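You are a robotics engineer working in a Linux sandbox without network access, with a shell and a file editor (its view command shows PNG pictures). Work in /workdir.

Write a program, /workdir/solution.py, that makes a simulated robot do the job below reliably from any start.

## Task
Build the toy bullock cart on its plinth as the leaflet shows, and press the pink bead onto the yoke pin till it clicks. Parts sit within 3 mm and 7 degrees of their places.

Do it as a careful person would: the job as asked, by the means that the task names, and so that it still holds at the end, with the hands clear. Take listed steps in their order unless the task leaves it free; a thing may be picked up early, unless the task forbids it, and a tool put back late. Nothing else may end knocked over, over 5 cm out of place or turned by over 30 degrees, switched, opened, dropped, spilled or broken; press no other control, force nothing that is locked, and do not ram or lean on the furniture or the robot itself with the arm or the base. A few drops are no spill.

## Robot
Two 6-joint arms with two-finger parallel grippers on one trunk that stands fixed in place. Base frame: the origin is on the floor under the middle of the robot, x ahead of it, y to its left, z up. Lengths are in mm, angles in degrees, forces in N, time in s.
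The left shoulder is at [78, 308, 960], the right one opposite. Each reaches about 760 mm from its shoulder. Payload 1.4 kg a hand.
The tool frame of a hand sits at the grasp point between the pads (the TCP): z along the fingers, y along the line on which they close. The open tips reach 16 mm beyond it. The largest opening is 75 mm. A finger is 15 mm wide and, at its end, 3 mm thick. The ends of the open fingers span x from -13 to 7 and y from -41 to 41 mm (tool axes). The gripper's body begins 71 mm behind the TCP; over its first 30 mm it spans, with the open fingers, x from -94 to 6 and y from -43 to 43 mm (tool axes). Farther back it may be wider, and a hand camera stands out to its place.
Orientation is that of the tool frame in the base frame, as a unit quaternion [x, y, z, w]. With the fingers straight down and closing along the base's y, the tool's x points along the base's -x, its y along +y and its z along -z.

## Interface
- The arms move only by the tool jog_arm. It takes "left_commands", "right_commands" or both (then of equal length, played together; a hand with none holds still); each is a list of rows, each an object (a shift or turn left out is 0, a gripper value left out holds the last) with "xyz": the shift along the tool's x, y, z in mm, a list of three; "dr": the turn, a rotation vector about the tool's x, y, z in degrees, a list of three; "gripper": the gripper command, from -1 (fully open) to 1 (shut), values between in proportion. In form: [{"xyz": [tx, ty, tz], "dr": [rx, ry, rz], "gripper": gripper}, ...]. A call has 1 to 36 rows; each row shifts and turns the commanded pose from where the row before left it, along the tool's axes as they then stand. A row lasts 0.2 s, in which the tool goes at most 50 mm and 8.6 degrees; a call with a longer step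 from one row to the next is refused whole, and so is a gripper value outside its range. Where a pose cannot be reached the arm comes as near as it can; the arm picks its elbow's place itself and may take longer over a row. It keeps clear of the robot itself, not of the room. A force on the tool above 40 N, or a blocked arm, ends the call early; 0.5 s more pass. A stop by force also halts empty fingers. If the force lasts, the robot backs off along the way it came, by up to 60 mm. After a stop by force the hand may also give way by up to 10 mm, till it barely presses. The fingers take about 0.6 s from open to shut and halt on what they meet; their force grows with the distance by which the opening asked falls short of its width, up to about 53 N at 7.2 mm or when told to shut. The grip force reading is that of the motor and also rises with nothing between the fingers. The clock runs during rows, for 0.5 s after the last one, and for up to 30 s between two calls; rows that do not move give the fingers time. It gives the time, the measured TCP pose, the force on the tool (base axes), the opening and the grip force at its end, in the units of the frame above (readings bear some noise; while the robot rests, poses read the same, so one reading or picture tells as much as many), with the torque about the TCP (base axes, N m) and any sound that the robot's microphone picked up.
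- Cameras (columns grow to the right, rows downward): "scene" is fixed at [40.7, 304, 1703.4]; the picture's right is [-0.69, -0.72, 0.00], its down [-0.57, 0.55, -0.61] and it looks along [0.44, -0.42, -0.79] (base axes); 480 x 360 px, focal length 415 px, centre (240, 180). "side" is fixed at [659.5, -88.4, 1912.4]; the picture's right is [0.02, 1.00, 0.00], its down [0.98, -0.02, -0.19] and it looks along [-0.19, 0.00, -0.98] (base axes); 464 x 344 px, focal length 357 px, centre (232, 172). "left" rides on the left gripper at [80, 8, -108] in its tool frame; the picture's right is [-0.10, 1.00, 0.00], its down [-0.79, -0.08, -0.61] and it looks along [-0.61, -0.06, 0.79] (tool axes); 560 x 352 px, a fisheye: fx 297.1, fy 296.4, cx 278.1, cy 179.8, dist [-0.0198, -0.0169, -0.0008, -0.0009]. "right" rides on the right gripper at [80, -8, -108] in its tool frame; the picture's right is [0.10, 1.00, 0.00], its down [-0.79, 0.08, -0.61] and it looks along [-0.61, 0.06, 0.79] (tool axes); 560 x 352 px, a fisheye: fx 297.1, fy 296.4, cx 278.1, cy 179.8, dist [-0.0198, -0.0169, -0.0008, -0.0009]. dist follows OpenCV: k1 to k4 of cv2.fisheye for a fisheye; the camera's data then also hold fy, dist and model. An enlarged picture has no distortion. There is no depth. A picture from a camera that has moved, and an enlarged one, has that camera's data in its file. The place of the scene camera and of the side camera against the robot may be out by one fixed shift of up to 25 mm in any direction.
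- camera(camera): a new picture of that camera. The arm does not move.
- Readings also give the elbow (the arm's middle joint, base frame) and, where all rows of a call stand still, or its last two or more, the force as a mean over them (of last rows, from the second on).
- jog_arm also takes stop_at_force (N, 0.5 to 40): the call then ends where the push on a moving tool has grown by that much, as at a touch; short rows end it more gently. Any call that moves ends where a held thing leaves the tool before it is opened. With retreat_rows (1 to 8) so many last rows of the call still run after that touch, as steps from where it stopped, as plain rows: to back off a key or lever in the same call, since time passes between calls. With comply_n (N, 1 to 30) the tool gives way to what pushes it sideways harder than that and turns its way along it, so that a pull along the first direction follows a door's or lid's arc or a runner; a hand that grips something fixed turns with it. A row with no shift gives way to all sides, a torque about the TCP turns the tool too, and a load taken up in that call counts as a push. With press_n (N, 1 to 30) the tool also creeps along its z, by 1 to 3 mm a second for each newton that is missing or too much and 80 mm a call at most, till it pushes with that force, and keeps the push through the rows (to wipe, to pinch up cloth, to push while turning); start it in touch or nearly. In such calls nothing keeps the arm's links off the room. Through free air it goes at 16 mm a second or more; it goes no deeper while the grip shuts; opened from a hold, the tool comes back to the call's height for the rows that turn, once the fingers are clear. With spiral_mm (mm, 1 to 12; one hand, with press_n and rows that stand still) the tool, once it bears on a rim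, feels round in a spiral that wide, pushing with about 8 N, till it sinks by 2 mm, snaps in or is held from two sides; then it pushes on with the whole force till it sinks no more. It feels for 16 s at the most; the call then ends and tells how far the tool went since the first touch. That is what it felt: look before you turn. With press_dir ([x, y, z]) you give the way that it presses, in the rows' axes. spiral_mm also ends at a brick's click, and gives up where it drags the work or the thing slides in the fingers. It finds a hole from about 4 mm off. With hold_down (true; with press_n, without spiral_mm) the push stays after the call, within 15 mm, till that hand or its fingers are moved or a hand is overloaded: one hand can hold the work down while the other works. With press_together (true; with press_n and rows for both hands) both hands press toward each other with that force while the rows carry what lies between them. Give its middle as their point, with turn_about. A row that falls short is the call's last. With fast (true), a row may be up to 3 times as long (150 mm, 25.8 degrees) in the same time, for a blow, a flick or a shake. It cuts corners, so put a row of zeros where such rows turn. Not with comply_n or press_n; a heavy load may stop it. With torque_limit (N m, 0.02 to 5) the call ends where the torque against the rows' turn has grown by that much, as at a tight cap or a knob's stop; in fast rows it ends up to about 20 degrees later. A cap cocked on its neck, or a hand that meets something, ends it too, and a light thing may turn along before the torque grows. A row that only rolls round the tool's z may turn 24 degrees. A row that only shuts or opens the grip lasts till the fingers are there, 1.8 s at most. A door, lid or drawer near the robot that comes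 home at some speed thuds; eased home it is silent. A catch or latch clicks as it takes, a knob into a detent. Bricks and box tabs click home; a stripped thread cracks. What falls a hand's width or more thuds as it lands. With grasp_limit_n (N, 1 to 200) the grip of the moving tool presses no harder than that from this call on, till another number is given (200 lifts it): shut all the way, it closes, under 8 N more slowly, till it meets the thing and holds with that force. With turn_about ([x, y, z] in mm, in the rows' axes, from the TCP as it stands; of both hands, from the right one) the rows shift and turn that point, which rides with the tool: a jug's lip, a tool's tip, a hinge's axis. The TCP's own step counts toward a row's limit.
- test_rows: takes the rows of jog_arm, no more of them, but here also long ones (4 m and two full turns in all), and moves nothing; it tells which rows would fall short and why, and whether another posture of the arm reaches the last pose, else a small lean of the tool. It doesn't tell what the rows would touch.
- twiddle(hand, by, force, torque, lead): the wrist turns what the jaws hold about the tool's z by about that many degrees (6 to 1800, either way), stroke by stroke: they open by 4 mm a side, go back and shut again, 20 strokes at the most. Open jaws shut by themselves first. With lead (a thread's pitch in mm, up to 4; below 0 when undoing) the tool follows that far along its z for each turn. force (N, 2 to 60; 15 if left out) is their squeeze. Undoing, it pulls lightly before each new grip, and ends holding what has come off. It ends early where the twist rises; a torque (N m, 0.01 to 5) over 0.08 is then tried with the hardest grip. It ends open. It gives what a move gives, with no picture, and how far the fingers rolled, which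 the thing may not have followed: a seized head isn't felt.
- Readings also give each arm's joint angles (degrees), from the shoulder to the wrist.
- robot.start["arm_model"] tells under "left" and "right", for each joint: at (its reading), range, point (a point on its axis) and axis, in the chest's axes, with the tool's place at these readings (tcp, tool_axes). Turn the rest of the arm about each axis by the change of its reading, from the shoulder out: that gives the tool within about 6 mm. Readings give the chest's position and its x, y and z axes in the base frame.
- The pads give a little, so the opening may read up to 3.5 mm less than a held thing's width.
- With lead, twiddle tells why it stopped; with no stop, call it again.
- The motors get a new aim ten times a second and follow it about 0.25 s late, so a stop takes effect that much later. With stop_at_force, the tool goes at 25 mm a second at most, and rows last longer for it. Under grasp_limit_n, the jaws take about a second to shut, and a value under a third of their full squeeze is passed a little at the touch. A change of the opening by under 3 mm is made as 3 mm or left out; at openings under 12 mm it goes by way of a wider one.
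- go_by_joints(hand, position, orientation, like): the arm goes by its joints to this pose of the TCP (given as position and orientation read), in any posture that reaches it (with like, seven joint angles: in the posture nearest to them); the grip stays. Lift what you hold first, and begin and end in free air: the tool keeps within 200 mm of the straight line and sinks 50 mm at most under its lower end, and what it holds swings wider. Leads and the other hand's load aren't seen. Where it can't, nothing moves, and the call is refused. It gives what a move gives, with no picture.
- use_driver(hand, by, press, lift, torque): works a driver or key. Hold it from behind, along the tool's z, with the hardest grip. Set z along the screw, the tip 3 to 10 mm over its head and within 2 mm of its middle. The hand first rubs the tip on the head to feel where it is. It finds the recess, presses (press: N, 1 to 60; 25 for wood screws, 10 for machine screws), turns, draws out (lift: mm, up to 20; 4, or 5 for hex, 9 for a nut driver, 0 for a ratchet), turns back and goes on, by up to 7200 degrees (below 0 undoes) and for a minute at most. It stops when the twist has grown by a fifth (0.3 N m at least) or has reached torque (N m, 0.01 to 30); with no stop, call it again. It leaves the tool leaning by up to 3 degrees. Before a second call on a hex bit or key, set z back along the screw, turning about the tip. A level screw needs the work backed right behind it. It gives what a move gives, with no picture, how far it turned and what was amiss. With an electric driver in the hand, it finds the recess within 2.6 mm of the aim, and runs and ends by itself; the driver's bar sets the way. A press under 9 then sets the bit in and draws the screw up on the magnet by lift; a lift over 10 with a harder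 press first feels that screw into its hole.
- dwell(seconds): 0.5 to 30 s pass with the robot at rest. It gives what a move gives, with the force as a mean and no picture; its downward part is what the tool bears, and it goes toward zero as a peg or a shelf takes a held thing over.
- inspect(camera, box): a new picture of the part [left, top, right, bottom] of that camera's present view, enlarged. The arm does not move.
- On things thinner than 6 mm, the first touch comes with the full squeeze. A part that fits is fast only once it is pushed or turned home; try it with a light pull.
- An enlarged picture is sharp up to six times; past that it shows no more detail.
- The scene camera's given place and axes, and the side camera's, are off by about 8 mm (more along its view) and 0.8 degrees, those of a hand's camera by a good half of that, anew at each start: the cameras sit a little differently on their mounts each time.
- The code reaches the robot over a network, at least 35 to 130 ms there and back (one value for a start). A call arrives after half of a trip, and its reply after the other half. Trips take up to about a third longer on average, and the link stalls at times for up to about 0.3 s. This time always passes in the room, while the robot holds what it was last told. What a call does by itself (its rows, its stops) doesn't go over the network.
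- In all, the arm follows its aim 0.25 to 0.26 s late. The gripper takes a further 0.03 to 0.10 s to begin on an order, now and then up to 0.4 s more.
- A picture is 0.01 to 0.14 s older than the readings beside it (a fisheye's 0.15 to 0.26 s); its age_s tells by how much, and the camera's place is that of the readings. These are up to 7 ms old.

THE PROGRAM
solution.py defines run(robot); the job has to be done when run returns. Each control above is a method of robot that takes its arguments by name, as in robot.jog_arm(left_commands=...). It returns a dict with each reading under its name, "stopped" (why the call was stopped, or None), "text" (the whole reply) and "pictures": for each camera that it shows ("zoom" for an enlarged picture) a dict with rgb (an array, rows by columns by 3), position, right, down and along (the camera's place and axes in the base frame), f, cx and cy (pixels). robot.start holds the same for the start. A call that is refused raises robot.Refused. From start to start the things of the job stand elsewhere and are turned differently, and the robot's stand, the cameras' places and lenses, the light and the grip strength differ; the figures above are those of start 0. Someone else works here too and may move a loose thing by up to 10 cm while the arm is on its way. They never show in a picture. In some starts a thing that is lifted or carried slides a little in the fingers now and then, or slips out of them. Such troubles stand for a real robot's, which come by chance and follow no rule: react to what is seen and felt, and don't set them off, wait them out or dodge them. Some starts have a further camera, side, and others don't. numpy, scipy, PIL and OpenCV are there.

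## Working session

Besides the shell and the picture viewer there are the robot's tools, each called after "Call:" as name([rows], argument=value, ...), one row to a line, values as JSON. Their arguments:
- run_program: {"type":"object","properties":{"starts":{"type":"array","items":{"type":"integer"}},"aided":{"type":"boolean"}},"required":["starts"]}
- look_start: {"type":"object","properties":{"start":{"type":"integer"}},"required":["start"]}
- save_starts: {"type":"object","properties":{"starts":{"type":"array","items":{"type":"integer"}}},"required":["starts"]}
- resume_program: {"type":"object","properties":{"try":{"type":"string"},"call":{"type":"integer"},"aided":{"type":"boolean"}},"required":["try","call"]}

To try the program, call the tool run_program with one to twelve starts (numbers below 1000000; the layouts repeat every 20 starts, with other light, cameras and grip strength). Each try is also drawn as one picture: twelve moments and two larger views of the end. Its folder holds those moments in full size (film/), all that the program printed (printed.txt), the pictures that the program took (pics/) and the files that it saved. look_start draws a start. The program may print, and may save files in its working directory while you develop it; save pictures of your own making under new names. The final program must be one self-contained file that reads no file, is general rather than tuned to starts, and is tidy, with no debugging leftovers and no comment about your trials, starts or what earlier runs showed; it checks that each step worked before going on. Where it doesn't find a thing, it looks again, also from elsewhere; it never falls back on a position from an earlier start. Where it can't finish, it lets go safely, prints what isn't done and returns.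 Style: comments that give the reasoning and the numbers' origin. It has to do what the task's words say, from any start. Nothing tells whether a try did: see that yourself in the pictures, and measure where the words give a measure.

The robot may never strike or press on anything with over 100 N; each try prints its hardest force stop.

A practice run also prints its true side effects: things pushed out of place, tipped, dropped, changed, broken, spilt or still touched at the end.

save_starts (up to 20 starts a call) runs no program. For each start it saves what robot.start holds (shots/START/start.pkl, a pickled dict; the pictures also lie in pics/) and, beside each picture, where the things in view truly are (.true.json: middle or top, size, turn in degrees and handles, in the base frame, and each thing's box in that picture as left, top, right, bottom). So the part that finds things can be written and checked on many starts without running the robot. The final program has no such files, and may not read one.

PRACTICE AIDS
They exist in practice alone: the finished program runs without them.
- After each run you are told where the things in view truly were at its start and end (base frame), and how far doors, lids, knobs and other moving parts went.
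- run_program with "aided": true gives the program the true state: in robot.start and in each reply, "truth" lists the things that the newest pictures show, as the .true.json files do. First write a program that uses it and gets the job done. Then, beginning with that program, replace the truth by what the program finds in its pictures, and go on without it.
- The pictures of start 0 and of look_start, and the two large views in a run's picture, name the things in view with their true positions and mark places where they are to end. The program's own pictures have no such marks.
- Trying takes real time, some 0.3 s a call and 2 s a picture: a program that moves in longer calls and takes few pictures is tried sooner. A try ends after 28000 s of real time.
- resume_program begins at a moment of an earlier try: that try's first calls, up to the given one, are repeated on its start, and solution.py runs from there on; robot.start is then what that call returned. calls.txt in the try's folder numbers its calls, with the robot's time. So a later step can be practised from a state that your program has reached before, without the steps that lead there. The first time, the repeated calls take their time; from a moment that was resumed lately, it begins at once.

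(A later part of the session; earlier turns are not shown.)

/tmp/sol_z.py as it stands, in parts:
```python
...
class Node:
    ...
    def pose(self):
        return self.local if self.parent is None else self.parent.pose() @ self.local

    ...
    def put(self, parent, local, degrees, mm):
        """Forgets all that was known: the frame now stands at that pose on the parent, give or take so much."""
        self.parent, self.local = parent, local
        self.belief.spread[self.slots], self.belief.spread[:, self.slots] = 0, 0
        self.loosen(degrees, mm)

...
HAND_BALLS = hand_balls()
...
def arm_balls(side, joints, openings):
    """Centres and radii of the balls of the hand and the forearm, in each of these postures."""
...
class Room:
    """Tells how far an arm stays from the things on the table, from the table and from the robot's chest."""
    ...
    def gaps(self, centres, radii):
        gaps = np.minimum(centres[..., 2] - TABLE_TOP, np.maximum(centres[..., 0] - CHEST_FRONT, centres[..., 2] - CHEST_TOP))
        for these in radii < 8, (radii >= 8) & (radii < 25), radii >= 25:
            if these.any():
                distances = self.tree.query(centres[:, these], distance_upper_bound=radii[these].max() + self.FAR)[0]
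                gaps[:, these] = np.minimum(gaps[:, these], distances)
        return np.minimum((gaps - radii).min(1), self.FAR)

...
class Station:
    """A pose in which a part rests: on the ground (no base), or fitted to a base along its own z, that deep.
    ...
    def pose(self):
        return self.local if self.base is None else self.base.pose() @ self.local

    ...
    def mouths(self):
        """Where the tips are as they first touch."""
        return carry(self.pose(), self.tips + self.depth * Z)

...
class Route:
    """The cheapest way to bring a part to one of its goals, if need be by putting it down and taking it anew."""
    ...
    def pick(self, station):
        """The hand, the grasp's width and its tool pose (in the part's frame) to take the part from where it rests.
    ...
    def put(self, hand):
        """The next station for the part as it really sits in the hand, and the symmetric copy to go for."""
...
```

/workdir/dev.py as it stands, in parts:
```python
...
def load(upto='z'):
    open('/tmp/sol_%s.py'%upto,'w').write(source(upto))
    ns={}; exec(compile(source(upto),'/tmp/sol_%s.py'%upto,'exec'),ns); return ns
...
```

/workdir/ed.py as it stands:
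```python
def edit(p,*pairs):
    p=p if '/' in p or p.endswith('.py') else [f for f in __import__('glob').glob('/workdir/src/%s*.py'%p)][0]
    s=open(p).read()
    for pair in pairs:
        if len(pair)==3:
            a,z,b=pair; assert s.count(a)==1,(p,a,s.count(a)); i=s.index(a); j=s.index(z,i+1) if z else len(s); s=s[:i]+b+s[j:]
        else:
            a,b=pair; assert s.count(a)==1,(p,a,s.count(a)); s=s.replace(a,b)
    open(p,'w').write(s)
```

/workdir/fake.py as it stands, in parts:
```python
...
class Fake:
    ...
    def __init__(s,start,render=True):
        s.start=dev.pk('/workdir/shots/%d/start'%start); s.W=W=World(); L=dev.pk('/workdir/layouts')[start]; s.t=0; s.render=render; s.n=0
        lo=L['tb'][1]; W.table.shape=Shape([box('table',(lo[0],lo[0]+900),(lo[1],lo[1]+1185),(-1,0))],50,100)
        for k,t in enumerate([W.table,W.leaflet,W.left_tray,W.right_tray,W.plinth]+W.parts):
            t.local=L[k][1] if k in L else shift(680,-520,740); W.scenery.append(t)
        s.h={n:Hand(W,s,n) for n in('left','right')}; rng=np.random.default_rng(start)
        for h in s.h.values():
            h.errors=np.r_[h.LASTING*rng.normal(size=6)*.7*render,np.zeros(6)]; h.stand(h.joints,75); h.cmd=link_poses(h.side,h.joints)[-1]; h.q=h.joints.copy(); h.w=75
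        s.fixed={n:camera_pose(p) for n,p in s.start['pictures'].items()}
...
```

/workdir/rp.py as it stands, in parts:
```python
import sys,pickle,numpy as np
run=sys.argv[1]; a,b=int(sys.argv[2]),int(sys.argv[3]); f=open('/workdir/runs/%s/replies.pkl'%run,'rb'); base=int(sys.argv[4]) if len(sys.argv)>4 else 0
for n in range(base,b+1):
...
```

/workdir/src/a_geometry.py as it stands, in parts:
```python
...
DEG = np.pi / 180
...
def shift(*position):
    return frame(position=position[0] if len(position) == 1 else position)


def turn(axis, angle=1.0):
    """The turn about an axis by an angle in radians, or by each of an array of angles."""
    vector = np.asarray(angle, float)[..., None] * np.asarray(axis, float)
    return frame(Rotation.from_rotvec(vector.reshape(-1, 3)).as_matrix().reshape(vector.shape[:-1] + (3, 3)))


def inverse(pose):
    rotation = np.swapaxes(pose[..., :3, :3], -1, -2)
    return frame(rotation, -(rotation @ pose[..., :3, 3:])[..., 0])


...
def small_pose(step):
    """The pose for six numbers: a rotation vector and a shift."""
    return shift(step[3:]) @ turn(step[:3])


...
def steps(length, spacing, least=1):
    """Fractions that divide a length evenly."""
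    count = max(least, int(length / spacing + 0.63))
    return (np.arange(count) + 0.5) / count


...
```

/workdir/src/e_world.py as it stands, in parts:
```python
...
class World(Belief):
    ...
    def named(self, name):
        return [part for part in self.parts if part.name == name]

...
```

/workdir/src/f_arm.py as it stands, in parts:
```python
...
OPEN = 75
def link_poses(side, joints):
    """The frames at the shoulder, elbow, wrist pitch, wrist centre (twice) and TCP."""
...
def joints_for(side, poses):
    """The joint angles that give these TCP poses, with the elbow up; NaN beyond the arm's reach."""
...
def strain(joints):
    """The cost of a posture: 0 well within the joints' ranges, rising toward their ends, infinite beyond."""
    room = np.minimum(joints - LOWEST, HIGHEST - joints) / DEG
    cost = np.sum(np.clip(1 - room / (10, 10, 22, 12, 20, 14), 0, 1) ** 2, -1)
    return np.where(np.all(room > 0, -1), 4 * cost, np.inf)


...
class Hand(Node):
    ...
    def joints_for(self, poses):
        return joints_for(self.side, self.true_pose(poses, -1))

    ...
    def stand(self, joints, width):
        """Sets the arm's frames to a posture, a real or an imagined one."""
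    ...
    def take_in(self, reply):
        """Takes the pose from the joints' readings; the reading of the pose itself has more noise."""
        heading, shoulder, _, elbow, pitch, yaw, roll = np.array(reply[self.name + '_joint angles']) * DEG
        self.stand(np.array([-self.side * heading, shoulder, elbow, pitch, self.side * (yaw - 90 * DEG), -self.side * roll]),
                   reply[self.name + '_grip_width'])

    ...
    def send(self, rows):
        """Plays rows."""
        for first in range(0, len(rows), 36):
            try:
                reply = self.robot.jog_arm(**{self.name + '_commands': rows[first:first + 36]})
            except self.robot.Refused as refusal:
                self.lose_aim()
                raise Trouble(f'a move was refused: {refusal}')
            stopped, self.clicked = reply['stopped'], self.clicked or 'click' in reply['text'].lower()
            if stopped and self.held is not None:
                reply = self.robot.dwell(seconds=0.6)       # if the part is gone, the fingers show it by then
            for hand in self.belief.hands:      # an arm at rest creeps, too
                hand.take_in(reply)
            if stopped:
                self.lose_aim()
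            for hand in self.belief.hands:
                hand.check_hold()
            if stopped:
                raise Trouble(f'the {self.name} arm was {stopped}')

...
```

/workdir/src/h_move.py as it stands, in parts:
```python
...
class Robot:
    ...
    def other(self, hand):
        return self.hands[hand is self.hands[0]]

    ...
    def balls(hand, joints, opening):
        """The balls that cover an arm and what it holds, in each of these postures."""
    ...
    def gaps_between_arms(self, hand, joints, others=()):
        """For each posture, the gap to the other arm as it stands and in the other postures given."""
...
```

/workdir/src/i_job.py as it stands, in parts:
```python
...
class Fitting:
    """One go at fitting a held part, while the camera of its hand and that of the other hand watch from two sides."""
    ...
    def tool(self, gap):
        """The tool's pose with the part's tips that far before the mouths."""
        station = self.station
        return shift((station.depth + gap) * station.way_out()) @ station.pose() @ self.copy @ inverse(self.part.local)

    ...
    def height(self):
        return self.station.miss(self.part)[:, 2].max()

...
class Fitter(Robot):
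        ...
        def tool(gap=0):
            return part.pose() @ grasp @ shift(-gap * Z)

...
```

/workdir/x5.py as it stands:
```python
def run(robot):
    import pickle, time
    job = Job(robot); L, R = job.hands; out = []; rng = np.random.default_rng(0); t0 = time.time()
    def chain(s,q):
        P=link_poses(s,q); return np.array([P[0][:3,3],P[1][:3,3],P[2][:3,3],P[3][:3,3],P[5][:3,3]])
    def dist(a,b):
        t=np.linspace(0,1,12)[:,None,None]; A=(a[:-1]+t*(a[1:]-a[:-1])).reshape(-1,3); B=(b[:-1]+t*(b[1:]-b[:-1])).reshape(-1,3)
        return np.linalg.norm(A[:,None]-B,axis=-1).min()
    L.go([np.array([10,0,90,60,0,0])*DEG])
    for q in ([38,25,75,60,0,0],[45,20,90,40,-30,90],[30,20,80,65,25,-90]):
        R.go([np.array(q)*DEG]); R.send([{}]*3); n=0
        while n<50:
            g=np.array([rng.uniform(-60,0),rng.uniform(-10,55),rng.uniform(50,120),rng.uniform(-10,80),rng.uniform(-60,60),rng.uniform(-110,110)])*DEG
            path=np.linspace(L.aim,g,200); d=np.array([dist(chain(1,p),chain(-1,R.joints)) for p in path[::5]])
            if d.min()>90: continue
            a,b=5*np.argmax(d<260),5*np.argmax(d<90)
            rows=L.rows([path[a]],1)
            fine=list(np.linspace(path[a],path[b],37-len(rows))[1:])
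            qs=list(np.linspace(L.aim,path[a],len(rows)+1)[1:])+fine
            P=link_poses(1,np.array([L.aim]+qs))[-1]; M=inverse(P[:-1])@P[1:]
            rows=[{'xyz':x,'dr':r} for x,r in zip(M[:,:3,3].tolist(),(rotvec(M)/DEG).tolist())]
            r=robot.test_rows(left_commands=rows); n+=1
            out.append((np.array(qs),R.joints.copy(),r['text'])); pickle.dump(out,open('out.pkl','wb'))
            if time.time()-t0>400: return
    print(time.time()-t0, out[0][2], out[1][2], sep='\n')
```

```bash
            if self.part.name == 'bullock' and self.height() > 2.5:     # its flat foot can slide on the pocket's rim
                self.wiggle(1.2, 2.6)
            self.fitter.shaken(hand, pushed=True)
            if self.gap() < -2:
                self.watch()
                if station.engages(self.part):
                    return
            self.back_out()
            self.watch()
            if misses % 2 == 0:
                self.post_watcher()
        raise Trouble(f'the {self.part.name} does not go in')

    def seat(self):
        """Takes a part that has begun to go in all the way home."""
        hand, station = self.hand, self.station
        for force in (0, 2, 3.5)[self.height() < 3.5:]:
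            if self.height() < 1.5:
                break
            if force:       # the arm gives by about 4 mm a newton
                self.wiggle(force + min(self.height(), 8) / 4, 0.7 + force / 2)
            else:
                hand.slide(self.tool(-station.depth - 2), pace=0.15, free=False)
                log('   slid', station.miss(self.part).round(2).tolist(), 'lag', ((hand.aim - hand.joints) / DEG).round(1))
            self.fitter.shaken(hand, pushed=True)
            self.watch()
        if not station.engages(self.part) or self.height() > 4:
            raise Trouble(f'the {self.part.name} does not go home')

    def press_home(self):
        """Presses ever harder, within the 6 to 30 N that push fits need, till there is a click."""
        hand = self.hand
        for force in (8, 13, 19, 26, 33):
            if hand.clicked:
                break
            hand.bear(self.tips()[0], [np.r_[-force * self.station.way_out(), 0, 0, 0]])
            log('   pressed', force, self.station.miss(self.part).round(2).tolist(), (rotvec(self.station.misfit(self.part)) / DEG).round(1), hand.clicked)
        hand.relax()
        self.fitter.shaken(hand)
        if not hand.clicked:
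            raise Trouble(f'the {self.part.name} does not click')

    def let_go(self):
        station, part, height = self.station, self.part, max(self.height(), 0)
        self.fitter.release(self.hand, station.base)
        self.fitter.shaken(self.hand)
        station.assume(part, height / 2, 1 + height / 2)
        self.watch()
        part.checked = station.holds(part)
        if not part.checked:
            raise Trouble(f'the {part.name} does not sit right')

    def run(self):
        log('fit', self.part.name, 'at', self.station.pose()[:3, 3].round(), 'z', self.tool(0)[:3, 2].round(2), 'q', (self.hand.joints_for(self.tool(0)) / DEG).round())
        self.hand.clicked, engaged = False, self.station.engages(self.part)
        if engaged:
            self.post_watcher()
        else:
            self.approach()
        try:
            if not engaged:
                self.enter()
            if self.part.name == 'bead':
                self.press_home()
            else:
                self.seat()
        except Trouble:
            if self.hand.held is not None:
                self.hand.withdraw(max(20 - self.gap(), 10) * self.station.way_out(), 0.2)
                self.fitter.shaken(self.hand)
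            raise
        self.let_go()


class Fitter(Robot):
    """Takes parts from where they lie to where they are wanted."""

    def __init__(self, robot):
        super().__init__(robot)
        self.fitted = {}        # station: part

    def shaken(self, hand, pushed=False):
        """After a touch, the hand may have bent, the part slid in it and the plinth shifted. While it is pushed on,
        the bed rocks on its posts by up to 7 degrees."""
        hand.wander(30)
        if hand.held is not None:
            hand.held.loosen(1.5, 0.5)
        self.world.plinth.jolt(0.6)
        for station, part in self.fitted.items():
            station.assume(part, np.clip(station.misfit(part)[2, 3], 0, 3) if part.name == 'wheel' else 0, 0.5)
        if self.world.bed in self.fitted.values():
            self.world.bed.loosen(np.array([3.5 if pushed else 1, 0, 0]), 0, about=np.zeros(3))

    def reach_for(self, part, goals):
        """Chooses a grasp that leads to one of the goals, and brings the open hand before it."""
        for _ in range(4):
            self.locate(part)
            rest = Station(None, part.pose(), 0 if part.parent is None else 12)
            for spare in (14, 8):
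                route = Route(self.world, self.hands, part, goals, spare)
                choice = route.pick(rest)
                if choice:
                    break
            else:
                part.checked = False
                raise Trouble(f'there is no way to take the {part.name} to its place')
            hand, width, grasp = choice
            tool = part.pose() @ grasp
            log('pick', part.name, hand.name, 'cost %.1f' % route.cost, 'direct' if route.next in route.goals else 'via', 'w %.1f' % width, 'at', tool[:3, 3].round(), 'z', tool[:3, 2].round(2), 'grasp', grasp[:3, 3].round(), 'q', (hand.joints_for(tool) / DEG).round())
            self.travel(hand, hand.joints_for(tool @ shift(-BACK_OFF * Z)), route.opening(width, None))
            part.jolt(0.5)
            if self.spot(hand.camera, part, np.vstack([near_fingers(hand, part), around(tool[:3, 3], 50)])):
                copies = part.kind.copies @ grasp
                changes = inverse(tool) @ part.pose() @ copies
                best = np.argmax(np.trace(changes, axis1=1, axis2=2))
                if np.linalg.norm(changes[best, :3, 3]) < 16 and np.linalg.norm(rotvec(changes[best])) < 12 * DEG:
                    return hand, route, width, copies[best]
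            elif part.parent is not None:
                part.parent.checked = False
        raise Trouble(f'the {part.name} does not stay where it is seen')

    def grasp(self, part, goals):
        """Grasps a part in a way that leads to one of its goals. Returns the hand and the route."""
        hand, route, width, grasp = self.reach_for(part, goals)
        part.grips.append((hand, grasp))

        def tool(gap=0):
            return part.pose() @ grasp @ shift(-gap * Z)

        def miss():
            return (inverse(hand.pose()) @ tool())[:3, 3]

        part.checked = False
        hand.slide(*[tool(0.8 * BACK_OFF)] * int(np.linalg.norm(miss()[:2]) > 3), tool(2))
        for _ in range(3):
            part.jolt(0.3)
            if self.look(hand.camera, near_fingers(hand, part), part).support.get(part, 0) < World.FAIR - 0.05:
                raise Trouble(f'the {part.name} is not between the fingers')
            moved = hand.trim(np.zeros((1, 3)), tool()[None, :3, 3], 1.8)
            if moved < 6 or np.linalg.norm(miss()) < 3.5 < moved == np.inf:
                break
        else:
            raise Trouble(f'the fingers do not get round the {part.name}')
        aside = miss()[1]
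        log('  grasp error', miss().round(1), (rotvec(inverse(hand.pose()) @ tool()) / DEG).round(1))
        hand.grip(0)
        log('  width', hand.width)
        if not -4.5 < hand.width - width < 2.5:         # the pads give by up to 3.5 mm
            raise Trouble(f'the fingers closed to {hand.width:.0f} mm on the {part.name}, not to {width:.0f} mm')
        part.hand_over(hand)
        part.local, part.checked, hand.held = shift(-aside * Y) @ part.local, True, part
        part.loosen(3, np.array([0.8, 1, 0.8]))
        return hand, route

    def put_down(self, hand, station, copy):
        part = hand.held

        def tool(gap):
            return shift(gap * Z) @ station.pose() @ copy @ inverse(part.local)

        log('put', part.name, 'at', station.pose()[:3, 3].round(), 'up', station.pose()[:3, 2].round(2), 'z', tool(0)[:3, 2].round(2))
        self.travel(hand, hand.joints_for(tool(25)))
        self.look(hand.camera, around(part.middle(), min(part.shape.reach + 80, 150)), part)
        hand.slide(tool(-2), pace=0.3, free=False)
        self.release(hand, None)
        part.put(None, self.world.settle(part.shape, station.pose() @ copy), 0.1, 0.1)
        part.jolt(1.5)
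        self.spot(hand.camera, part, around(part.middle(), min(part.shape.reach + 40, 150)))

    def release(self, hand, base):
        """Opens the fingers as far as there is room for, and draws them back."""
        part, hand.held = hand.held, None
        part.hand_over(base)
        openings = np.clip(hand.width + np.array([20, 14, 9]), 13, OPEN)
        gaps = Room(self.world, part).arm_gaps(hand, np.tile(hand.joints, (3, 1)), openings)
        hand.grip(openings[np.argmax(np.minimum(gaps, 2.5))])
        hand.withdraw(-BACK_OFF * hand.pose()[:3, 2])

    def bring(self, part, goals):
        """Takes a part to one of the goals, if need be by way of other places, and returns that goal.
        With no goals, any place that is out of the way will do."""
        for _ in range(5):
            if part.parent in self.hands:
                hand, route = part.parent, Route(self.world, self.hands, part, goals, 14)
            else:
                begun = [goal for goal in goals or [] if goal.depth and part in self.world.scenery and goal.engages(part)]
                hand, route = self.grasp(part, begun or goals)
                if begun and begun[0].engages(part):
                    Fitting(self, hand, begun[0], begun[0].copy_for(part)).run()
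                    return begun[0]
                hand.slide(shift(35 * Z) @ hand.pose(), pace=0.3, free=False)
            station, copy = route.put(hand)
            if station.depth:
                Fitting(self, hand, station, copy).run()
            else:
                self.put_down(hand, station, copy)
            if goals is None or station in goals:
                return station
        raise Trouble(f'the {part.name} got no nearer to its place')


# ---------------------------------------------------------------- the job

def leaflet_steps(world):
    """The parts in the leaflet's order, each with its places."""
    plinth, bed, sides = world.plinth, world.bed, (1, -1)

    def pair(x):
        return [(x, 0, 0), (-x, 0, 0)]

    def on_deck(xs, ys):
        return [Station(bed, shift(x, y, DECK), 9) for x in xs for y in ys]

    stakes = np.multiply(STAKE_Y, sides)
    return [('bullock', [Station(plinth, shift(POCKET_X, side * POCKET_Y, POCKET_FLOOR), SLAB - POCKET_FLOOR, pair(34), 0.7)
                         for side in sides]),
            ('bed', [Station(plinth, shift(BED_X, 0, POST_TOP), 8.7, pair(PEG_X))]),
            ('wheel', [Station(bed, along(side * Y, (0, side * (BOLSTER + HUB + 0.5), AXLE_Z)), 40, [-HUB * Z], 1.3) for side in sides]),
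            ('linchpin', [Station(bed, shift(0, side * PIN_Y, AXLE_Z + 4.87), 11) for side in sides]),
            ('driver', on_deck([RIDER_X], [0])),
            ('churn', on_deck([-RIDER_X], [0])),
            ('yellow stake', on_deck([0], stakes)),
            ('red stake', on_deck([STAKE_X, -STAKE_X], stakes)),
            ('rail', [Station(bed, shift(0, y, DECK + STAKE_TOP), 12.2, pair(STAKE_X)) for y in stakes]),
            ('yoke', [Station(bed, shift(YOKE_X, 0, POLE_TOP) @ turn(Z, 90 * DEG), 16.6, pair(20))]),
            ('bead', [Station(bed, shift(YOKE_X, 0, 15), 10, [(0, 0, 0)])])]


class Job(Fitter):
    PATIENCE = 7        # tries at one step
    # While the second of each pair is in its place, the first can't have left its own.
    HELD_BY = {'bed': 'wheel', 'wheel': 'linchpin', 'yellow stake': 'rail', 'red stake': 'rail', 'yoke': 'bead'}

    def __init__(self, robot):
        super().__init__(robot)
        self.steps, self.plinth_ready, self.failures = leaflet_steps(self.world), False, collections.Counter()
        for name, stations in self.steps:
            for part in self.world.named(name):
                part.seats = [(station.base, station.local) for station in stations]

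    def loose_parts(self):
        return [part for part in self.world.parts if part not in self.world.racked]

    def survey(self):
        world = self.world
        self.search([world.left_tray, world.right_tray, world.plinth] + self.loose_parts())
        for thing in [world.left_tray, world.right_tray] + self.loose_parts() + [world.plinth]:
            self.locate(thing)

    def choose_plinth_place(self):
        """Where both arms reach the bed, and one the yoke, without stretching; the trays have to stay clear.
        Returns None if the plinth stands well enough as it is."""
        world = self.world
        x, y, yaw = (grid.ravel() for grid in np.meshgrid(np.arange(340, 620, 10), np.arange(-200, 160, 10), np.arange(-180, 180, 10)))
        poses = np.vstack([world.plinth.pose()[None], shift(np.c_[x, y, np.full(len(x), TABLE_TOP)]) @ turn(Z, yaw * DEG)])
        costs = 1.5 * (np.arange(len(poses)) > 0)
        for place, side, weight in ((BED_X, 1, 2), (BED_X, -1, 2), (BED_X + YOKE_X, -1, 1), (BED_X + YOKE_X, 1, 0.3)):
            distance = np.linalg.norm((poses @ (place, 0, 0, 1))[:, :2] - (60, 300 * side), axis=1)
            costs += weight * (np.maximum(0, distance - 470) / 50) ** 2
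        corners = carry(poses, [(*(PLINTH_HALF * (a, b)), 0) for a in (1, -1) for b in (1, -1)])
        costs[~world.on_table(corners, 12).all(1)] = np.inf
        fixed = np.vstack([carry(thing.pose(), thing.shape.points[::7]) for thing in (world.left_tray, world.right_tray, world.leaflet)
                           if thing in world.scenery])
        fixed = fixed[fixed[:, 2] < TABLE_TOP + 14]
        loose = [carry(part.pose(), part.shape.extremes) for part in self.loose_parts()]
        best = (np.inf, 0)
        for k in np.argsort(costs):
            if costs[k] >= best[0]:
                break
            gap = outside_cart(carry(inverse(poses[k]), fixed)).min()
            if gap > 8:
                crowded = sum(outside_cart(carry(inverse(poses[k]), points)).min() < 14 for points in loose)
                best = min(best, (costs[k] + 5 * np.exp(-gap / 14) + 3 * crowded, k))
        log('plinth to', poses[best[1]][:3, 3].round(), (rotvec(poses[best[1]]) / DEG).round(), 'cost', best[0], 'stay' * (not best[1]))
        return poses[best[1]] if best[1] else None

    def place_plinth(self):
        world = self.world
        self.survey()
        place = self.choose_plinth_place()
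        world.plinth_place = world.plinth.pose() if place is None else place
        for part in self.loose_parts():
            if outside_cart(carry(inverse(world.plinth_place) @ part.pose(), part.shape.extremes)).min() < 14:
                self.bring(part, None)
        if place is not None:
            self.bring(world.plinth, [Station(None, place)])
        self.plinth_ready = True

    def add_part(self, name, stations):
        free = [station for station in stations if station not in self.fitted]
        parts = [part for part in self.world.named(name) if part not in self.fitted.values()]
        # What is in hand or half fitted comes first; of racked parts the nearest, which frees the way to the others.
        # After repeated failures another one has its turn.
        parts.sort(key=lambda part: (part.parent not in self.hands + [free[0].base], len(part.grips) // 3, part.middle()[0]))
        part = parts[0]
        self.locate(free[0].base)
        self.locate(part)
        there = [station for station in free if part.parent not in self.hands and station.holds(part) and name != 'bead']
        station = there[0] if there else self.bring(part, free)
        part.hand_over(station.base)
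        self.fitted[station] = part

    def audit(self):
        """Looks the cart over from near by. A part that two views fail to show in its place, and none does, counts as
        loose again. Returns whether there is no such part."""
        world, unsure, misses, sights = self.world, dict(self.fitted), collections.Counter(), []
        self.locate(world.plinth)
        while unsure and len(sights) < 5:
            parts = list(unsure.values())
            points = np.vstack([around(part.middle(), min(part.shape.reach, 60) + 20) for part in parts])
            camera = self.view(parts, points, (250, 320), 42, sights)
            if camera is None:
                break
            self.shaken(camera.hand)
            for station, part in unsure.items():
                station.assume(part, 0.5, 1.5)
            support = self.look(camera, points, world.plinth, *parts).support
            for station, part in list(unsure.items()):
                if support.get(part, 0) > part.good - 0.1 and station.holds(part):
                    del unsure[station]
                elif part in support:
                    log('   unsure', part.name, round(support[part], 2), station.miss(part).round(1).tolist(), round(station.tilt(part) / DEG))
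                    misses[part] += 1
        firm = {part.name for station, part in self.fitted.items() if station not in unsure}
        amiss = {station: part for station, part in unsure.items() if misses[part] > 1 and self.HELD_BY.get(part.name) not in firm}
        for station, part in amiss.items():
            log('TROUBLE', 'audit', part.name)
            part.checked = False
            del self.fitted[station]
        return not amiss

    def free_hands(self, let_go):
        """Gets both hands into free air; a held part is put down if so wanted."""
        for hand in self.hands:
            if hand.held is not None:
                hand.withdraw(15 * Z)
                hand.held.jolt(1)
            elif Room(self.world).arm_gaps(hand, hand.joints[None], [hand.width])[0] < 8:
                hand.grip(np.clip(hand.width + 9, 13, OPEN))
                hand.withdraw(-BACK_OFF * hand.pose()[:3, 2])
        for hand in self.hands:
            if hand.held is not None and let_go:
                self.bring(hand.held, None)

    def next_step(self):
        if not self.plinth_ready:
            return 'plinth', self.place_plinth
        for name, stations in self.steps:
            if not all(station in self.fitted for station in stations):
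                return name, lambda: self.add_part(name, stations)
        return 'check', self.audit

    def build(self):
        """Does the first step that isn't done, till the finished cart has passed its check. After every second failure
        the part is taken anew, and the cart is checked."""
        failed = False
        while True:
            name, step = self.next_step()
            try:
                if failed:
                    failed, anew = False, self.failures[name] % 2 == 0
                    self.free_hands(anew)
                    if anew and self.fitted and not self.audit():
                        continue
                checkpoint(self)
                passed = step()
                if passed:
                    return
                if name == 'check':
                    raise Trouble('not all parts are seen in their places')
                self.failures[name] = max(0, self.failures[name] - 2)
            except (Trouble, ValueError) as trouble:        # the latter from a picture with next to nothing in it
                log('TROUBLE', trouble if isinstance(trouble, Trouble) else __import__('traceback').format_exc())
                self.failures[name], failed = self.failures[name] + 1, True
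                if self.failures[name] >= self.PATIENCE:
                    raise Trouble(trouble)


def log(*words):
    print(*words)


def checkpoint(job):
    pass
E
python - <<'E'
import sys; sys.path.insert(0,'/workdir')
from ed import edit
edit('f',
("""        \"\"\"Plays rows. Returns all that the robot tells of them.\"\"\"
        told = ''
""","""        \"\"\"Plays rows.\"\"\"
"""),
("            stopped, told = reply['stopped'], told + reply['text']\n","            stopped, self.clicked = reply['stopped'], self.clicked or 'click' in reply['text'].lower()\n"),
("""                raise Trouble(f'the {self.name} arm was {stopped}')
        return told
""","""                raise Trouble(f'the {self.name} arm was {stopped}')
"""),
("        return self.send(self.rows([self.joints], 1) + list(rows))","        self.send(self.rows([self.joints], 1) + list(rows))"),
("        return self.send(self.rows(list(self.joints + leads), 0.35) + [{}])","        self.send(self.rows(list(self.joints + leads), 0.35) + [{}])"),
(" Returns what the robot tells.",""),
("self.robot, self.side, self.held = robot, 1 if name == 'left' else -1, None","self.robot, self.side, self.held, self.clicked = robot, 1 if name == 'left' else -1, None, False"),
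)
edit('fake.py',("h.read(h.reading);","h.stand(h.joints,75);"),("    def inspect(s,camera,box):","    def dwell(s,seconds): s.t+=seconds; return s.reply()\n    def inspect(s,camera,box):"))
E
cd /workdir; echo '{"limit":9000,"all":{"patience":2,"skip":1}}' > plan.json; (timeout 560 python fake.py x4.py 1 > /tmp/f1.txt 2>&1 &) ; sleep 200; cat /tmp/f1.txt; grep -v "trim\|  look\|  miss" runs/fake_start1/log.txt | cut -c1-220 | tail -50
```

```text
57 the right tray is nowhere to be seen
FAILED TypeError('slice indices must be integers or None or have an __index__ method') fitted 0 calls 179 t 257
[111 150/77]     find linchpin True (array([595., 350., 792.]), array([0.9 , 0.17, 0.4 ])) ['713 0.43 56', '719 0.43 53']
[113 155/79]     find linchpin False  ['729 0.30 19', '728 0.22 8']
[114 155/80]     find linchpin True (array([583., 367., 791.]), array([ 0.7 , -0.61,  0.36])) ['725 0.44 55', '728 0.41 50']
[119 165/83]     find linchpin False  ['733 0.07 0', '733 0.06 0']
[122 165/85]     find linchpin False  ['736 0.04 0', '736 0.04 0']
[124 170/87]     find linchpin False  ['592 0.16 3', '583 0.14 2']
[126 172/88]     find linchpin False  ['660 0.36 30', '666 0.40 29']
[128 175/89]     find linchpin False  ['462 0.31 13', '462 0.24 6']
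[130 178/91]     find linchpin False  ['339 0.11 0', '342 0.09 0']
[132 181/92]     find linchpin False  ['156 0.00 0', '149 0.00 0']
[134 183/93]     find linchpin True (array([433., 195., 771.]), array([ 0.1 , -0.02,  0.99])) ['222 0.85 122', '233 0.80 101']
[136 186/94]     find linchpin True (array([433., 195., 769.]), array([ 0.09, -0.03,  1.  ])) ['414 0.81 197', '403 0.60 73']
[138 193/95] plinth to [410. -40. 740.] [  0.   0. -90.] cost 3.8354337313878895 
[138 193/96] pick plinth right cost 0.7 direct w 15.8 at [558. -41. 804.] z [ 0.37  0.33 -0.87] grasp [-19.   1.  64.] q [ 25.  56.  66.  27.   9. -14.]
[144 201/97]   grasp error [-0.4  0.  -0.4] [0.  0.5 0.1]
[145 202/97]   width 14.804874363881783
[146 204/97] put plinth at [410. -40. 740.] up [0. 0. 1.] z [-0.25  0.44 -0.86]
[153 217/98] CHECKPOINT 153 0
[153 217/99] pick bullock right cost 0.2 direct w 28.2 at [ 536. -453.  806.] z [ 0.21 -0.16 -0.97] grasp [-12.   1.  50.] q [-22.  48.  79.  38.  -2.  85.]
[159 230/100]   grasp error [-0.2 -0.2  0.2] [ 0.4 -0.1  0.1]
[160 232/100]   width 27.540380642980317
[161 234/100] fit bullock at [ 372. -103.  750.] z [-0.26  0.1  -0.96] q [ 32.  45.  83.  60.  13. -58.]
[164 245/103]    views 6 [(24.5, [0.24, -0.89, -0.39]), (25.0, [-0.24, -0.89, -0.39]), (25.0, [0.0, -0.92, -0.39])] took [ 0.24 -0.89 -0.39]
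[177 257/106]    stabbed [[0.07, 0.3, -2.23], [0.07, -0.1, -3.21]] lag [ 0.   1.2 -0.8 -0.7  0.   0. ]
Traceback (most recent call last):
  File "/workdir/hook.py", line 92, in main
    try: ns.get('experiment',ns['Job'].build)(job); end='DONE'
         ~~~~~~~~~~~~~~~~~~~~~~~~~~~~~~~~~~~~^^^^^
  File "solution.py", line 2626, in experiment
    return job.build()
           ~~~~~~~~~^^
  File "solution.py", line 2593, in build
    passed = step()
  File "solution.py", line 2577, in <lambda>
    return name, lambda: self.add_part(name, stations)
                         ~~~~~~~~~~~~~^^^^^^^^^^^^^^^^
  File "solution.py", line 2526, in add_part
    station = there[0] if there else self.bring(part, free)
                                     ~~~~~~~~~~^^^^^^^^^^^^
  File "solution.py", line 2421, in bring
    Fitting(self, hand, station, copy).run()
    ~~~~~~~~~~~~~~~~~~~~~~~~~~~~~~~~~~~~~~^^
  File "solution.py", line 2293, in run
    self.seat()
    ~~~~~~~~~^^
  File "solution.py", line 2244, in seat
    for force in (0, 2, 3.5)[self.height() < 3.5:]:
                 ~~~~~~~~~~~^^^^^^^^^^^^^^^^^^^^^^
TypeError: slice indices must be integers or None or have an __index__ method
[179 257/107] FAILED TypeError('slice indices must be integers or None or have an __index__ method')
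```

```bash
cd /workdir; grep -v "trim\|  miss" runs/fake_start1/log.txt | cut -c1-200 | head -75; sed -n '/^\[161/,$p' runs/fake_start1/log.txt | grep -v "^ " | cut -c1-200 | head -30
```

```text
[0 0/0] CHECKPOINT 0 0
[3 6/0]     look scene j0 
[4 6/0]     look scene j0 
[5 6/0]     look scene j0 
[6 6/2]     find left tray False  ['131493 0.26 2075', '141215 0.26 2032']
[6 6/2]     find right tray False  ['181348 0.23 1876', '181096 0.23 1822']
[6 6/3]     find plinth True (array([538., -43., 777.]), array([-0., -0.,  1.])) ['75300 0.87 52396', '75371 0.87 52390']
[6 6/3]     find leaflet True (array([829., -91., 875.]), array([ 0., -0.,  1.])) ['185754 0.89 128958', '189472 0.89 128928']
[6 6/4]     find left tray False  ['141215 0.26 2063', '140556 0.26 2057']
[6 6/5]     find right tray False  ['182887 0.23 1878', '183178 0.23 1836']
[6 6/6]     find bullock True (array([ 536., -422.,  783.]), array([0.02, 0.01, 1.  ])) ['10076 0.57 1881', '9816 0.57 1820']
[6 6/6]     find bullock True (array([ 686., -387.,  783.]), array([0.02, 0.01, 1.  ])) ['6912 0.63 1682', '3662 0.55 636']
[6 6/7]     find driver True (array([ 358., -292.,  752.]), array([-1.  , -0.06, -0.04])) ['2834 0.85 1584', '2669 0.82 1288']
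[6 6/7]     find churn True (array([ 339., -353.,  753.]), array([-0.97,  0.12, -0.21])) ['1258 0.79 620', '1222 0.83 542']
[6 6/7]     find bead True (array([405., 120., 748.]), array([ 0.2 , -0.98,  0.  ])) ['740 0.78 348', '759 0.73 276']
[6 6/8]     find linchpin False  ['733 0.00 0', '733 0.00 0']
[6 6/8]     find linchpin False  ['733 0.00 0', '733 0.00 0']
[7 6/9]     look side j0 
[8 6/9]     look side j0 
[9 6/9]     look side j0 
[9 6/10]     find left tray False  ['219907 0.23 2850', '219786 0.23 2848']
[9 6/10]     find right tray False  ['204285 0.21 1919', '203688 0.21 1918']
[9 6/11]     find linchpin False  ['736 0.00 0', '736 0.00 0']
[9 6/11]     find linchpin False  ['736 0.00 0', '736 0.00 0']
[11 10/12]     look right j0 
[11 10/12]     find left tray False  []
[11 10/12]     find right tray False  ['107590 0.25 1217', '105750 0.25 1216']
[11 10/13]     find linchpin False  ['732 0.01 0', '736 0.00 0']
[11 10/13]     find linchpin False  ['732 0.01 0', '736 0.00 0']
[13 12/13]     look right j0 
[13 12/13]     find left tray False  []
[13 12/14]     find right tray False  ['129136 0.20 759', '127408 0.20 759']
[13 12/14]     find linchpin False  ['736 0.04 0', '736 0.04 0']
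[13 12/14]     find linchpin False  ['736 0.04 0', '736 0.04 0']
[15 15/15]     look right j0 
[15 15/15]     find left tray False  []
[15 15/15]     find right tray False  ['162296 0.10 125', '163301 0.10 125']
[15 15/16]     find linchpin False  ['733 0.00 0', '736 0.00 0']
[15 15/16]     find linchpin False  ['733 0.00 0', '736 0.00 0']
[17 18/16]     look right j0 
[17 18/16]     find left tray False  []
[17 18/17]     find right tray False  ['99149 0.11 117', '90355 0.11 116']
[17 18/17]     find linchpin False  ['736 0.00 0', '736 0.00 0']
[17 18/17]     find linchpin False  ['736 0.00 0', '736 0.00 0']
[19 21/18]     look right j0 
[19 21/18]     find left tray True (array([526., 292., 758.]), array([-0.,  0.,  1.])) ['70158 0.51 8533', '70197 0.51 8533']
[19 21/18]     find right tray False  []
[19 21/19]     find linchpin False  ['736 0.34 28', '736 0.12 1']
[19 21/19]     find linchpin False  ['736 0.34 28', '736 0.12 1']
[21 23/20]     look right j0 
[21 23/20]     find right tray False  []
[21 23/20]     find linchpin True (array([ 621., -194.,  746.]), array([-0.95, -0.29,  0.09])) ['736 0.43 47', '736 0.32 24']
[21 23/21]     find linchpin False  ['736 0.38 38', '734 0.30 20']
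[23 26/21]     look right j0 bed 0.08 wheel 0.04 wheel 0.00
[23 26/21]     find right tray False  []
[23 26/22]     find linchpin True (array([585., 299., 790.]), array([ 0.64, -0.63,  0.43])) ['639 0.56 101', '640 0.56 95']
[25 31/23]     look left j0 bed 0.06 wheel 0.03 wheel 0.00 linch 0.08
[25 31/23]     find right tray False  []
[27 33/23]     look left j0 bed 0.02 wheel 0.00
[27 33/24]     find right tray False  []
[29 36/24]     look left j0 bed 0.04 wheel 0.00 linch 0.00
[29 36/24]     find right tray False  []
[32 45/24]     look scene j0 bed 0.03 wheel 0.00 linch 0.13
[33 45/25]     look scene j0 bed 0.11 wheel 0.08 wheel 0.00 linch 0.07 linch 0.38
[34 45/25]     look scene j0 bed 0.07 wheel 0.04 wheel 0.00 linch 0.36
[34 45/26]     find right tray False  ['179472 0.23 1780', '155797 0.23 1776']
[35 45/26]     look side j0 linch 0.37
[36 45/26]     look side j0 bed 0.03 wheel 0.00 wheel 0.00 linch 0.36 linch 0.03
[37 45/27]     look side j0 bed 0.03 wheel 0.00 wheel 0.00 linch 0.01
[37 45/28]     find right tray False  ['202544 0.20 1692', '203271 0.20 1691']
[39 49/28]     look right j0 
[39 49/29]     find right tray False  ['130127 0.18 618', '128979 0.18 614']
[41 52/29]     look right j0 
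[41 52/29]     find right tray False  ['128127 0.25 1503', '128183 0.25 1503']
[43 55/30]     look right j0 linch 0.11
[161 234/100] fit bullock at [ 372. -103.  750.] z [-0.26  0.1  -0.96] q [ 32.  45.  83.  60.  13. -58.]
[163 240/103]     look right j0 plint 0.90 bullo 0.87
[163 240/103]    miss [[0.77, 4.04, 34.95], [0.77, 4.3, 35.28]] was [[-1.5, 4.0, 33.8], [-1.5, 4.1, 33.9]] [ 0.6  0.3 -0.2] sd [0.88 0.54 1.78]
[164 245/103]    views 6 [(24.5, [0.24, -0.89, -0.39]), (25.0, [-0.24, -0.89, -0.39]), (25.0, [0.0, -0.92, -0.39])] took [ 0.24 -0.89 -0.39]
[165 245/104]     look left j0 plint 0.68 tray 0.42 stake 0.07 bullo 0.83
[165 245/104]    miss [[0.88, 4.0, 35.04], [0.88, 4.2, 35.35]] was [[0.8, 4.0, 35.0], [0.8, 4.3, 35.3]] [ 0.5  0.3 -0.2] sd [0.44 0.3  0.34]
[166 246/104]       trim [[-0.6, -0.9, -13.0], [-0.4, -0.9, -12.9]] [ 0.    0.    0.   -1.14 -0.13  0.15] False
[167 248/104]       trim [[-4.6, -3.2, -11.7], [-4.7, -3.2, -12.1]] [0. 0. 0. 0. 0. 0.] True
[168 248/104]     look right j0 plint 0.90 bullo 0.85
[168 248/104]    miss [[-3.08, 4.55, 18.12], [-3.08, 4.77, 18.56]] was [[-3.2, 4.5, 17.7], [-3.2, 4.7, 18.1]] [ 0.9  0.4 -0.2] sd [0.42 0.26 0.68]
[169 248/105]     look left j0 plint 0.69 tray 0.40 stake 0.07 bullo 0.84
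[169 248/105]    miss [[-3.08, 4.6, 18.03], [-3.07, 4.83, 18.42]] was [[-3.1, 4.5, 18.1], [-3.1, 4.8, 18.6]] [ 1.   0.3 -0.2] sd [0.36 0.23 0.26]
[169 248/105]       trim [[-4.6, -3.1, -12.0], [-4.8, -3.1, -12.4]] [ 0.    1.12  0.   -0.18 -0.01  0.  ] False
[170 249/105]       trim [[-3.5, -2.4, -6.8], [-3.8, -2.4, -6.9]] [ 0.    0.    0.    0.09 -0.02  0.  ] False
[171 250/105]       trim [[-2.3, -1.6, -7.2], [-2.5, -1.6, -7.1]] [ 0.    0.    0.   -0.21 -0.02  0.  ] False
[172 251/105]       trim [[-3.5, -2.4, -6.8], [-3.7, -2.4, -6.9]] [ 0.    0.    0.    0.09 -0.02  0.  ] False
[173 253/105]       trim [[-2.7, -1.8, -7.1], [-2.9, -1.8, -7.0]] [ 0.    0.    0.    0.    0.03 -0.47] False
[174 254/105]       trim [[-3.5, -1.9, -6.9], [-3.1, -1.9, -6.9]] [0. 0. 0. 0. 0. 0.] True
[175 254/105]     look right j0 plint 0.90 bullo 0.86
[175 254/105]    miss [[-2.09, 3.49, 12.91], [-2.09, 3.13, 12.96]] was [[-2.0, 3.5, 12.9], [-2.0, 3.1, 12.9]] [0.4 0.  0.3] sd [0.37 0.22 0.6 ]
[176 254/106]     look left j0 plint 0.69 tray 0.42 stake 0.07 bullo 0.86
[176 254/106]    miss [[-1.98, 3.46, 13.07], [-1.98, 3.1, 13.13]] was [[-2.1, 3.5, 12.9], [-2.1, 3.1, 13.0]] [0.4 0.  0.3] sd [0.34 0.21 0.24]
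[176 254/106]       trim [[-3.5, -2.0, -7.1], [-3.1, -2.0, -7.1]] [0. 0. 0. 0. 0. 0.] True
[177 257/106]    stabbed [[0.07, 0.3, -2.23], [0.07, -0.1, -3.21]] lag [ 0.   1.2 -0.8 -0.7  0.   0. ]
[178 257/106]     look right j0 plint 0.89 bullo 0.85
[178 257/106]    miss [[-0.26, 0.38, -2.43], [-0.25, 0.06, -3.4]] was [[0.1, 0.3, -2.2], [0.1, -0.1, -3.2]] [-0.9 -0.8  0.3] sd [0.44 0.34 0.76]
[179 257/107]     look left j0 plint 0.71 tray 0.43 stake 0.06 bullo 0.82
[179 257/107]    miss [[-0.06, 0.36, -2.09], [-0.05, -0.01, -3.03]] was [[-0.3, 0.4, -2.4], [-0.3, 0.1, -3.4]] [-0.9 -0.8  0.3] sd [0.36 0.23 0.25]
Traceback (most recent call last):
TypeError: slice indices must be integers or None or have an __index__ method
```

```bash
cd /workdir; python - <<'E'
from ed import edit
edit('fake.py',("t.local=L[k][1] if k in L else shift(680,-520,740);","t.parent=None; t.local=L[k][1] if k in L else shift(680,-520,740);"))
edit('i',("[self.height() < 3.5:]:","[int(self.height() < 3.5):]:"))
E
cat > /tmp/dbg.py <<'E'
import sys,os; sys.path.insert(0,'/workdir')
import dev,hook,pickle,numpy as np,time
ns=dev.load(); globals().update(ns)
np.set_printoptions(suppress=True,linewidth=200,precision=2,legacy='1.25')
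class R:
    class Refused(Exception): pass
job=hook.load(ns,R(),sys.argv[1]); W=job.world
part=W.named('bullock')[0]; goals=job.steps[0][1]
route=Route(W,job.hands,part,goals,14); hand,width,grasp=route.pick(Station(None,part.pose()))
part.put(hand,inverse(grasp),1,.5); hand.held=part; hand.stand(hand.joints,width)
st,copy=route.put(hand); F=Fitting(job,hand,st,copy); hand.stand(hand.joints_for(F.tool(6)),width)
obs=job.other(hand); target=st.mouths().mean(0); distances=(180,230,290,360)
azimuth, down, distance, roll = (grid.reshape(-1, 12) for grid in np.meshgrid(np.arange(-180, 180, 15) * DEG, np.arange(12, 90, 11) * DEG, distances, np.arange(0, 360, 30) * DEG, indexing='ij'))
cameras = (shift(target) @ turn(Z, azimuth) @ turn(Y, down + 90 * DEG) @ turn(Z, roll) @ shift(-distance[..., None] * Z) @ turn(X, -15 * DEG))
joints = obs.joints_for(cameras @ inverse(obs.camera.local)); c=np.nan_to_num(strain(joints),nan=np.inf,posinf=np.inf)
j=joints[np.arange(len(c)),c.argmin(1)]; cc=c.min(1); u=np.flatnonzero(np.isfinite(cc)); print(len(u))
g=job.gaps_between_arms(obs,j[u]); r=Room(W).gaps(*job.balls(obs,j[u],OPEN))
print((g>65).sum(),(r>22).sum(),((g>65)&(r>22)).sum())
for k,a,b in zip(u,g,r):
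    if a>40: print('%4.0f %3.0f %3.0f strain %.1f gap %.0f room %.0f'%(azimuth[k,0]/DEG,down[k,0]/DEG,distance[k,0],cc[k],a,b),j[k]/DEG) if k%3==0 else 0
E
python /tmp/dbg.py runs/fake_start1/ck/0153.pkl | head -60
```

```text
424
28 178 6
 -90  12 360 strain 0.0 gap 99 room 16 [-11.02  41.75  95.72  45.2  -59.28  54.95]
 -75  23 360 strain 0.0 gap 70 room 30 [-12.38  31.92 109.74  31.17 -57.94   7.21]
 -60  12 290 strain 0.0 gap 56 room 13 [-20.98  39.09 139.34 -50.54 -54.15 -37.91]
 -60  34 360 strain 0.0 gap 53 room 30 [-15.03  18.2  135.54  -2.7  -55.29 -52.08]
 -45  12 360 strain 1.1 gap 134 room -117 [-90.5   28.39 154.27 -50.27  58.91  22.63]
 -30  23 360 strain 0.0 gap 114 room -73 [-73.58   0.8  138.31   3.41  29.47 -38.21]
 -15  12 290 strain 0.0 gap 99 room -58 [-78.21  26.31 126.99  -9.25  48.04 -51.86]
 -15  34 360 strain 0.0 gap 79 room -25 [-68.43   2.21 127.62  15.87  21.08 -76.04]
   0  12 360 strain 0.0 gap 127 room -133 [-91.2   39.48  95.31  44.94  57.03 -96.42]
   0  23 290 strain 0.0 gap 78 room -47 [-74.3   22.8  122.86   2.08  40.59 -90.32]
  15  12 230 strain 0.0 gap 46 room -3 [-74.79  55.86  71.49  49.8   56.67 -93.84]
  30  56 230 strain 0.0 gap 49 room -40 [-79.21  65.99  65.31  54.46  56.03  95.82]
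  45  56 290 strain 2.4 gap 47 room -48 [-80.58  63.57  51.67  73.48  49.85 111.09]
```

```bash
cd /workdir; cat > /tmp/sc3.py <<'E'
import sys,pickle,numpy as np
sys.path.insert(0,'/workdir')
import dev
globals().update(dev.load('g'))
np.set_printoptions(suppress=True,linewidth=220,precision=1,legacy='1.25')
def J(r,h):
    s=1 if h=='left' else -1
    heading, shoulder, _, elbow, pitch, yaw, roll = np.array(r[h + '_joint angles']) * DEG
    return np.array([-s * heading, shoulder, elbow, pitch, s * (yaw - 90 * DEG), -s * roll])
cls=np.r_[np.where(HAND_BALLS[:,4]!=0,0,np.where(HAND_BALLS[:,2]==-83,1,np.where(HAND_BALLS[:,0]==-44,2,3))),np.full(6,4)]; N=['fing','palm','motor','cam','fore']
for run in sys.argv[1:]:
    f=open('/workdir/runs/%s/replies.pkl'%run,'rb'); cmd={}; last=None
    for n in range(9999):
        try: name,k,r=pickle.load(f)
        except EOFError: break
        if name=='start':
            for h,s in(('left',1),('right',-1)): cmd[h]=link_poses(s,J(r,h))[-1]
        if name!='jog_arm': continue
        h='left' if 'left_commands' in k else 'right'; s=1 if h=='left' else -1
        for row in k[h+'_commands']: cmd[h]=cmd[h]@small_pose(np.r_[np.array(row.get('dr',[0,0,0]))*DEG,row.get('xyz',[0,0,0])])
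        if r['stopped']: cmd[h]=link_poses(s,J(r,h))[-1]
        (A,ra),(B,rb)=[arm_balls(s_,J(r,h_)[None],[r[h_+'_grip_width']]) for h_,s_ in(('left',1),('right',-1))]
        D=cdist(A[0],B[0])-ra[:,None]-rb; i,j=np.unravel_index(D.argmin(),D.shape); dev_=(joints_for(s,cmd[h])-J(r,h))/DEG
        big=D[cls>0][:,cls>0].min()
        if D.min()<75 and (run.startswith('024') or last is None or abs(D.min()-last)>6): print(run,n,h,'gap %.0f %s-%s big %.0f'%(D.min(),N[cls[i]],N[cls[j]],big),'tcp %.0f'%np.linalg.norm(np.subtract(r['left_position'],r['right_position'])),dev_); last=D.min()
E
python /tmp/sc3.py 024_start0 023_start3 022_start3 | cut -c1-150 | head -70
```

```text
Traceback (most recent call last):
  File "/tmp/sc3.py", line 12, in <module>
    f=open('/workdir/runs/%s/replies.pkl'%run,'rb'); cmd={}; last=None
FileNotFoundError: [Errno 2] No such file or directory: '/workdir/runs/024_start0/replies.pkl'
```

```bash
cd /workdir; python /tmp/sc3.py 023_start3 022_start3 | cut -c1-150 | head -40; cat x5.py | head -50; cut -c1-170 runs/024_start0/printed.txt | head -50
```

```text
023_start3 86 left gap 70 fing-palm big 81 tcp 228 [ 0.   0.7 -0.8 -0.9 -0.9  0.7]
023_start3 143 left gap 64 palm-fing big 140 tcp 215 [ 0.2 -0.3  0.7 -0.5  0.3 -0.2]
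023_start3 303 right gap 72 fing-palm big 116 tcp 208 [-0.3 -1.3 -0.9  0.5 -0.1 -0.6]
022_start3 65 left gap 71 palm-motor big 71 tcp 143 [-1.5  0.4  0.9 -1.  -0.1 -0.5]
022_start3 104 right gap 61 fing-palm big 66 tcp 145 [ -0.    2.1 -10.8   7.   -0.6  -0.2]
022_start3 129 left gap 53 fing-palm big 93 tcp 135 [-1.7  0.6 -0.9 -0.8  1.1 -0.4]
022_start3 150 right gap 46 fing-palm big 94 tcp 136 [ 0.4  3.4 -8.7  4.6 -0.8  0.3]
022_start3 154 right gap 60 fing-palm big 85 tcp 134 [  0.4   3.3 -12.5   7.1  -0.1  -0.1]
022_start3 178 right gap 53 fing-palm big 98 tcp 137 [  0.3   3.1 -11.4   7.3  -0.3  -0. ]
022_start3 223 right gap 59 fing-palm big 100 tcp 141 [ 1.8  2.4 -9.   6.9 -0.2 -0.7]
022_start3 234 right gap 66 fing-palm big 106 tcp 143 [ 2.   2.4 -9.   6.2  0.1 -0.6]
022_start3 243 right gap 48 fing-palm big 97 tcp 136 [  1.9   5.3 -10.5   8.2  -0.7  -0.4]
022_start3 256 right gap 56 fing-palm big 98 tcp 141 [  2.5   5.4 -16.4  12.1  -0.5  -0.3]
022_start3 260 right gap 62 fing-palm big 100 tcp 140 [  2.5   5.6 -16.4  12.1  -0.4  -0.1]
022_start3 268 right gap 68 fing-palm big 107 tcp 143 [  2.6   5.6 -16.4  11.9  -0.3  -0.2]
022_start3 276 right gap 75 fing-palm big 110 tcp 144 [  2.7   5.2 -15.9  10.9  -0.6   0.1]
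022_start3 295 right gap 54 fing-palm big 98 tcp 138 [  2.7   7.  -16.7  11.7  -1.4  -0.1]
022_start3 338 right gap 66 fing-fing big 86 tcp 139 [  2.6   5.  -21.8  15.5   0.1  -0.5]


def run(robot):
    import pickle, time
    job = Job(robot); L, R = job.hands; out = []; rng = np.random.default_rng(0); t0 = time.time()
    def chain(s,q):
        P=link_poses(s,q); return np.array([P[0][:3,3],P[1][:3,3],P[2][:3,3],P[3][:3,3],P[5][:3,3]])
    def dist(a,b):
        t=np.linspace(0,1,12)[:,None,None]; A=(a[:-1]+t*(a[1:]-a[:-1])).reshape(-1,3); B=(b[:-1]+t*(b[1:]-b[:-1])).reshape(-1,3)
        return np.linalg.norm(A[:,None]-B,axis=-1).min()
    L.go([np.array([10,0,90,60,0,0])*DEG])
    for q in ([38,25,75,60,0,0],[45,20,90,40,-30,90],[30,20,80,65,25,-90]):
        R.go([np.array(q)*DEG]); R.send([{}]*3); n=0
        while n<50:
            g=np.array([rng.uniform(-60,0),rng.uniform(-10,55),rng.uniform(50,120),rng.uniform(-10,80),rng.uniform(-60,60),rng.uniform(-110,110)])*DEG
            path=np.linspace(L.aim,g,200); d=np.array([dist(chain(1,p),chain(-1,R.joints)) for p in path[::5]])
            if d.min()>90: continue
            a,b=5*np.argmax(d<260),5*np.argmax(d<90)
            rows=L.rows([path[a]],1)
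            fine=list(np.linspace(path[a],path[b],37-len(rows))[1:])
            qs=list(np.linspace(L.aim,path[a],len(rows)+1)[1:])+fine
            P=link_poses(1,np.array([L.aim]+qs))[-1]; M=inverse(P[:-1])@P[1:]
            rows=[{'xyz':x,'dr':r} for x,r in zip(M[:,:3,3].tolist(),(rotvec(M)/DEG).tolist())]
            r=robot.test_rows(left_commands=rows); n+=1
            out.append((np.array(qs),R.joints.copy(),r['text'])); pickle.dump(out,open('out.pkl','wb'))
            if time.time()-t0>400: return
    print(time.time()-t0, out[0][2], out[1][2], sep='\n')
41.79086995124817
left hand would fall short: row 27, 28, 29, 30, 31, 32, 33, 34, 35, 36 (row 27: the arm would meet the other arm; short by 3.0 mm and 0.0 degrees; no clear posture reache
every row is in reach
```

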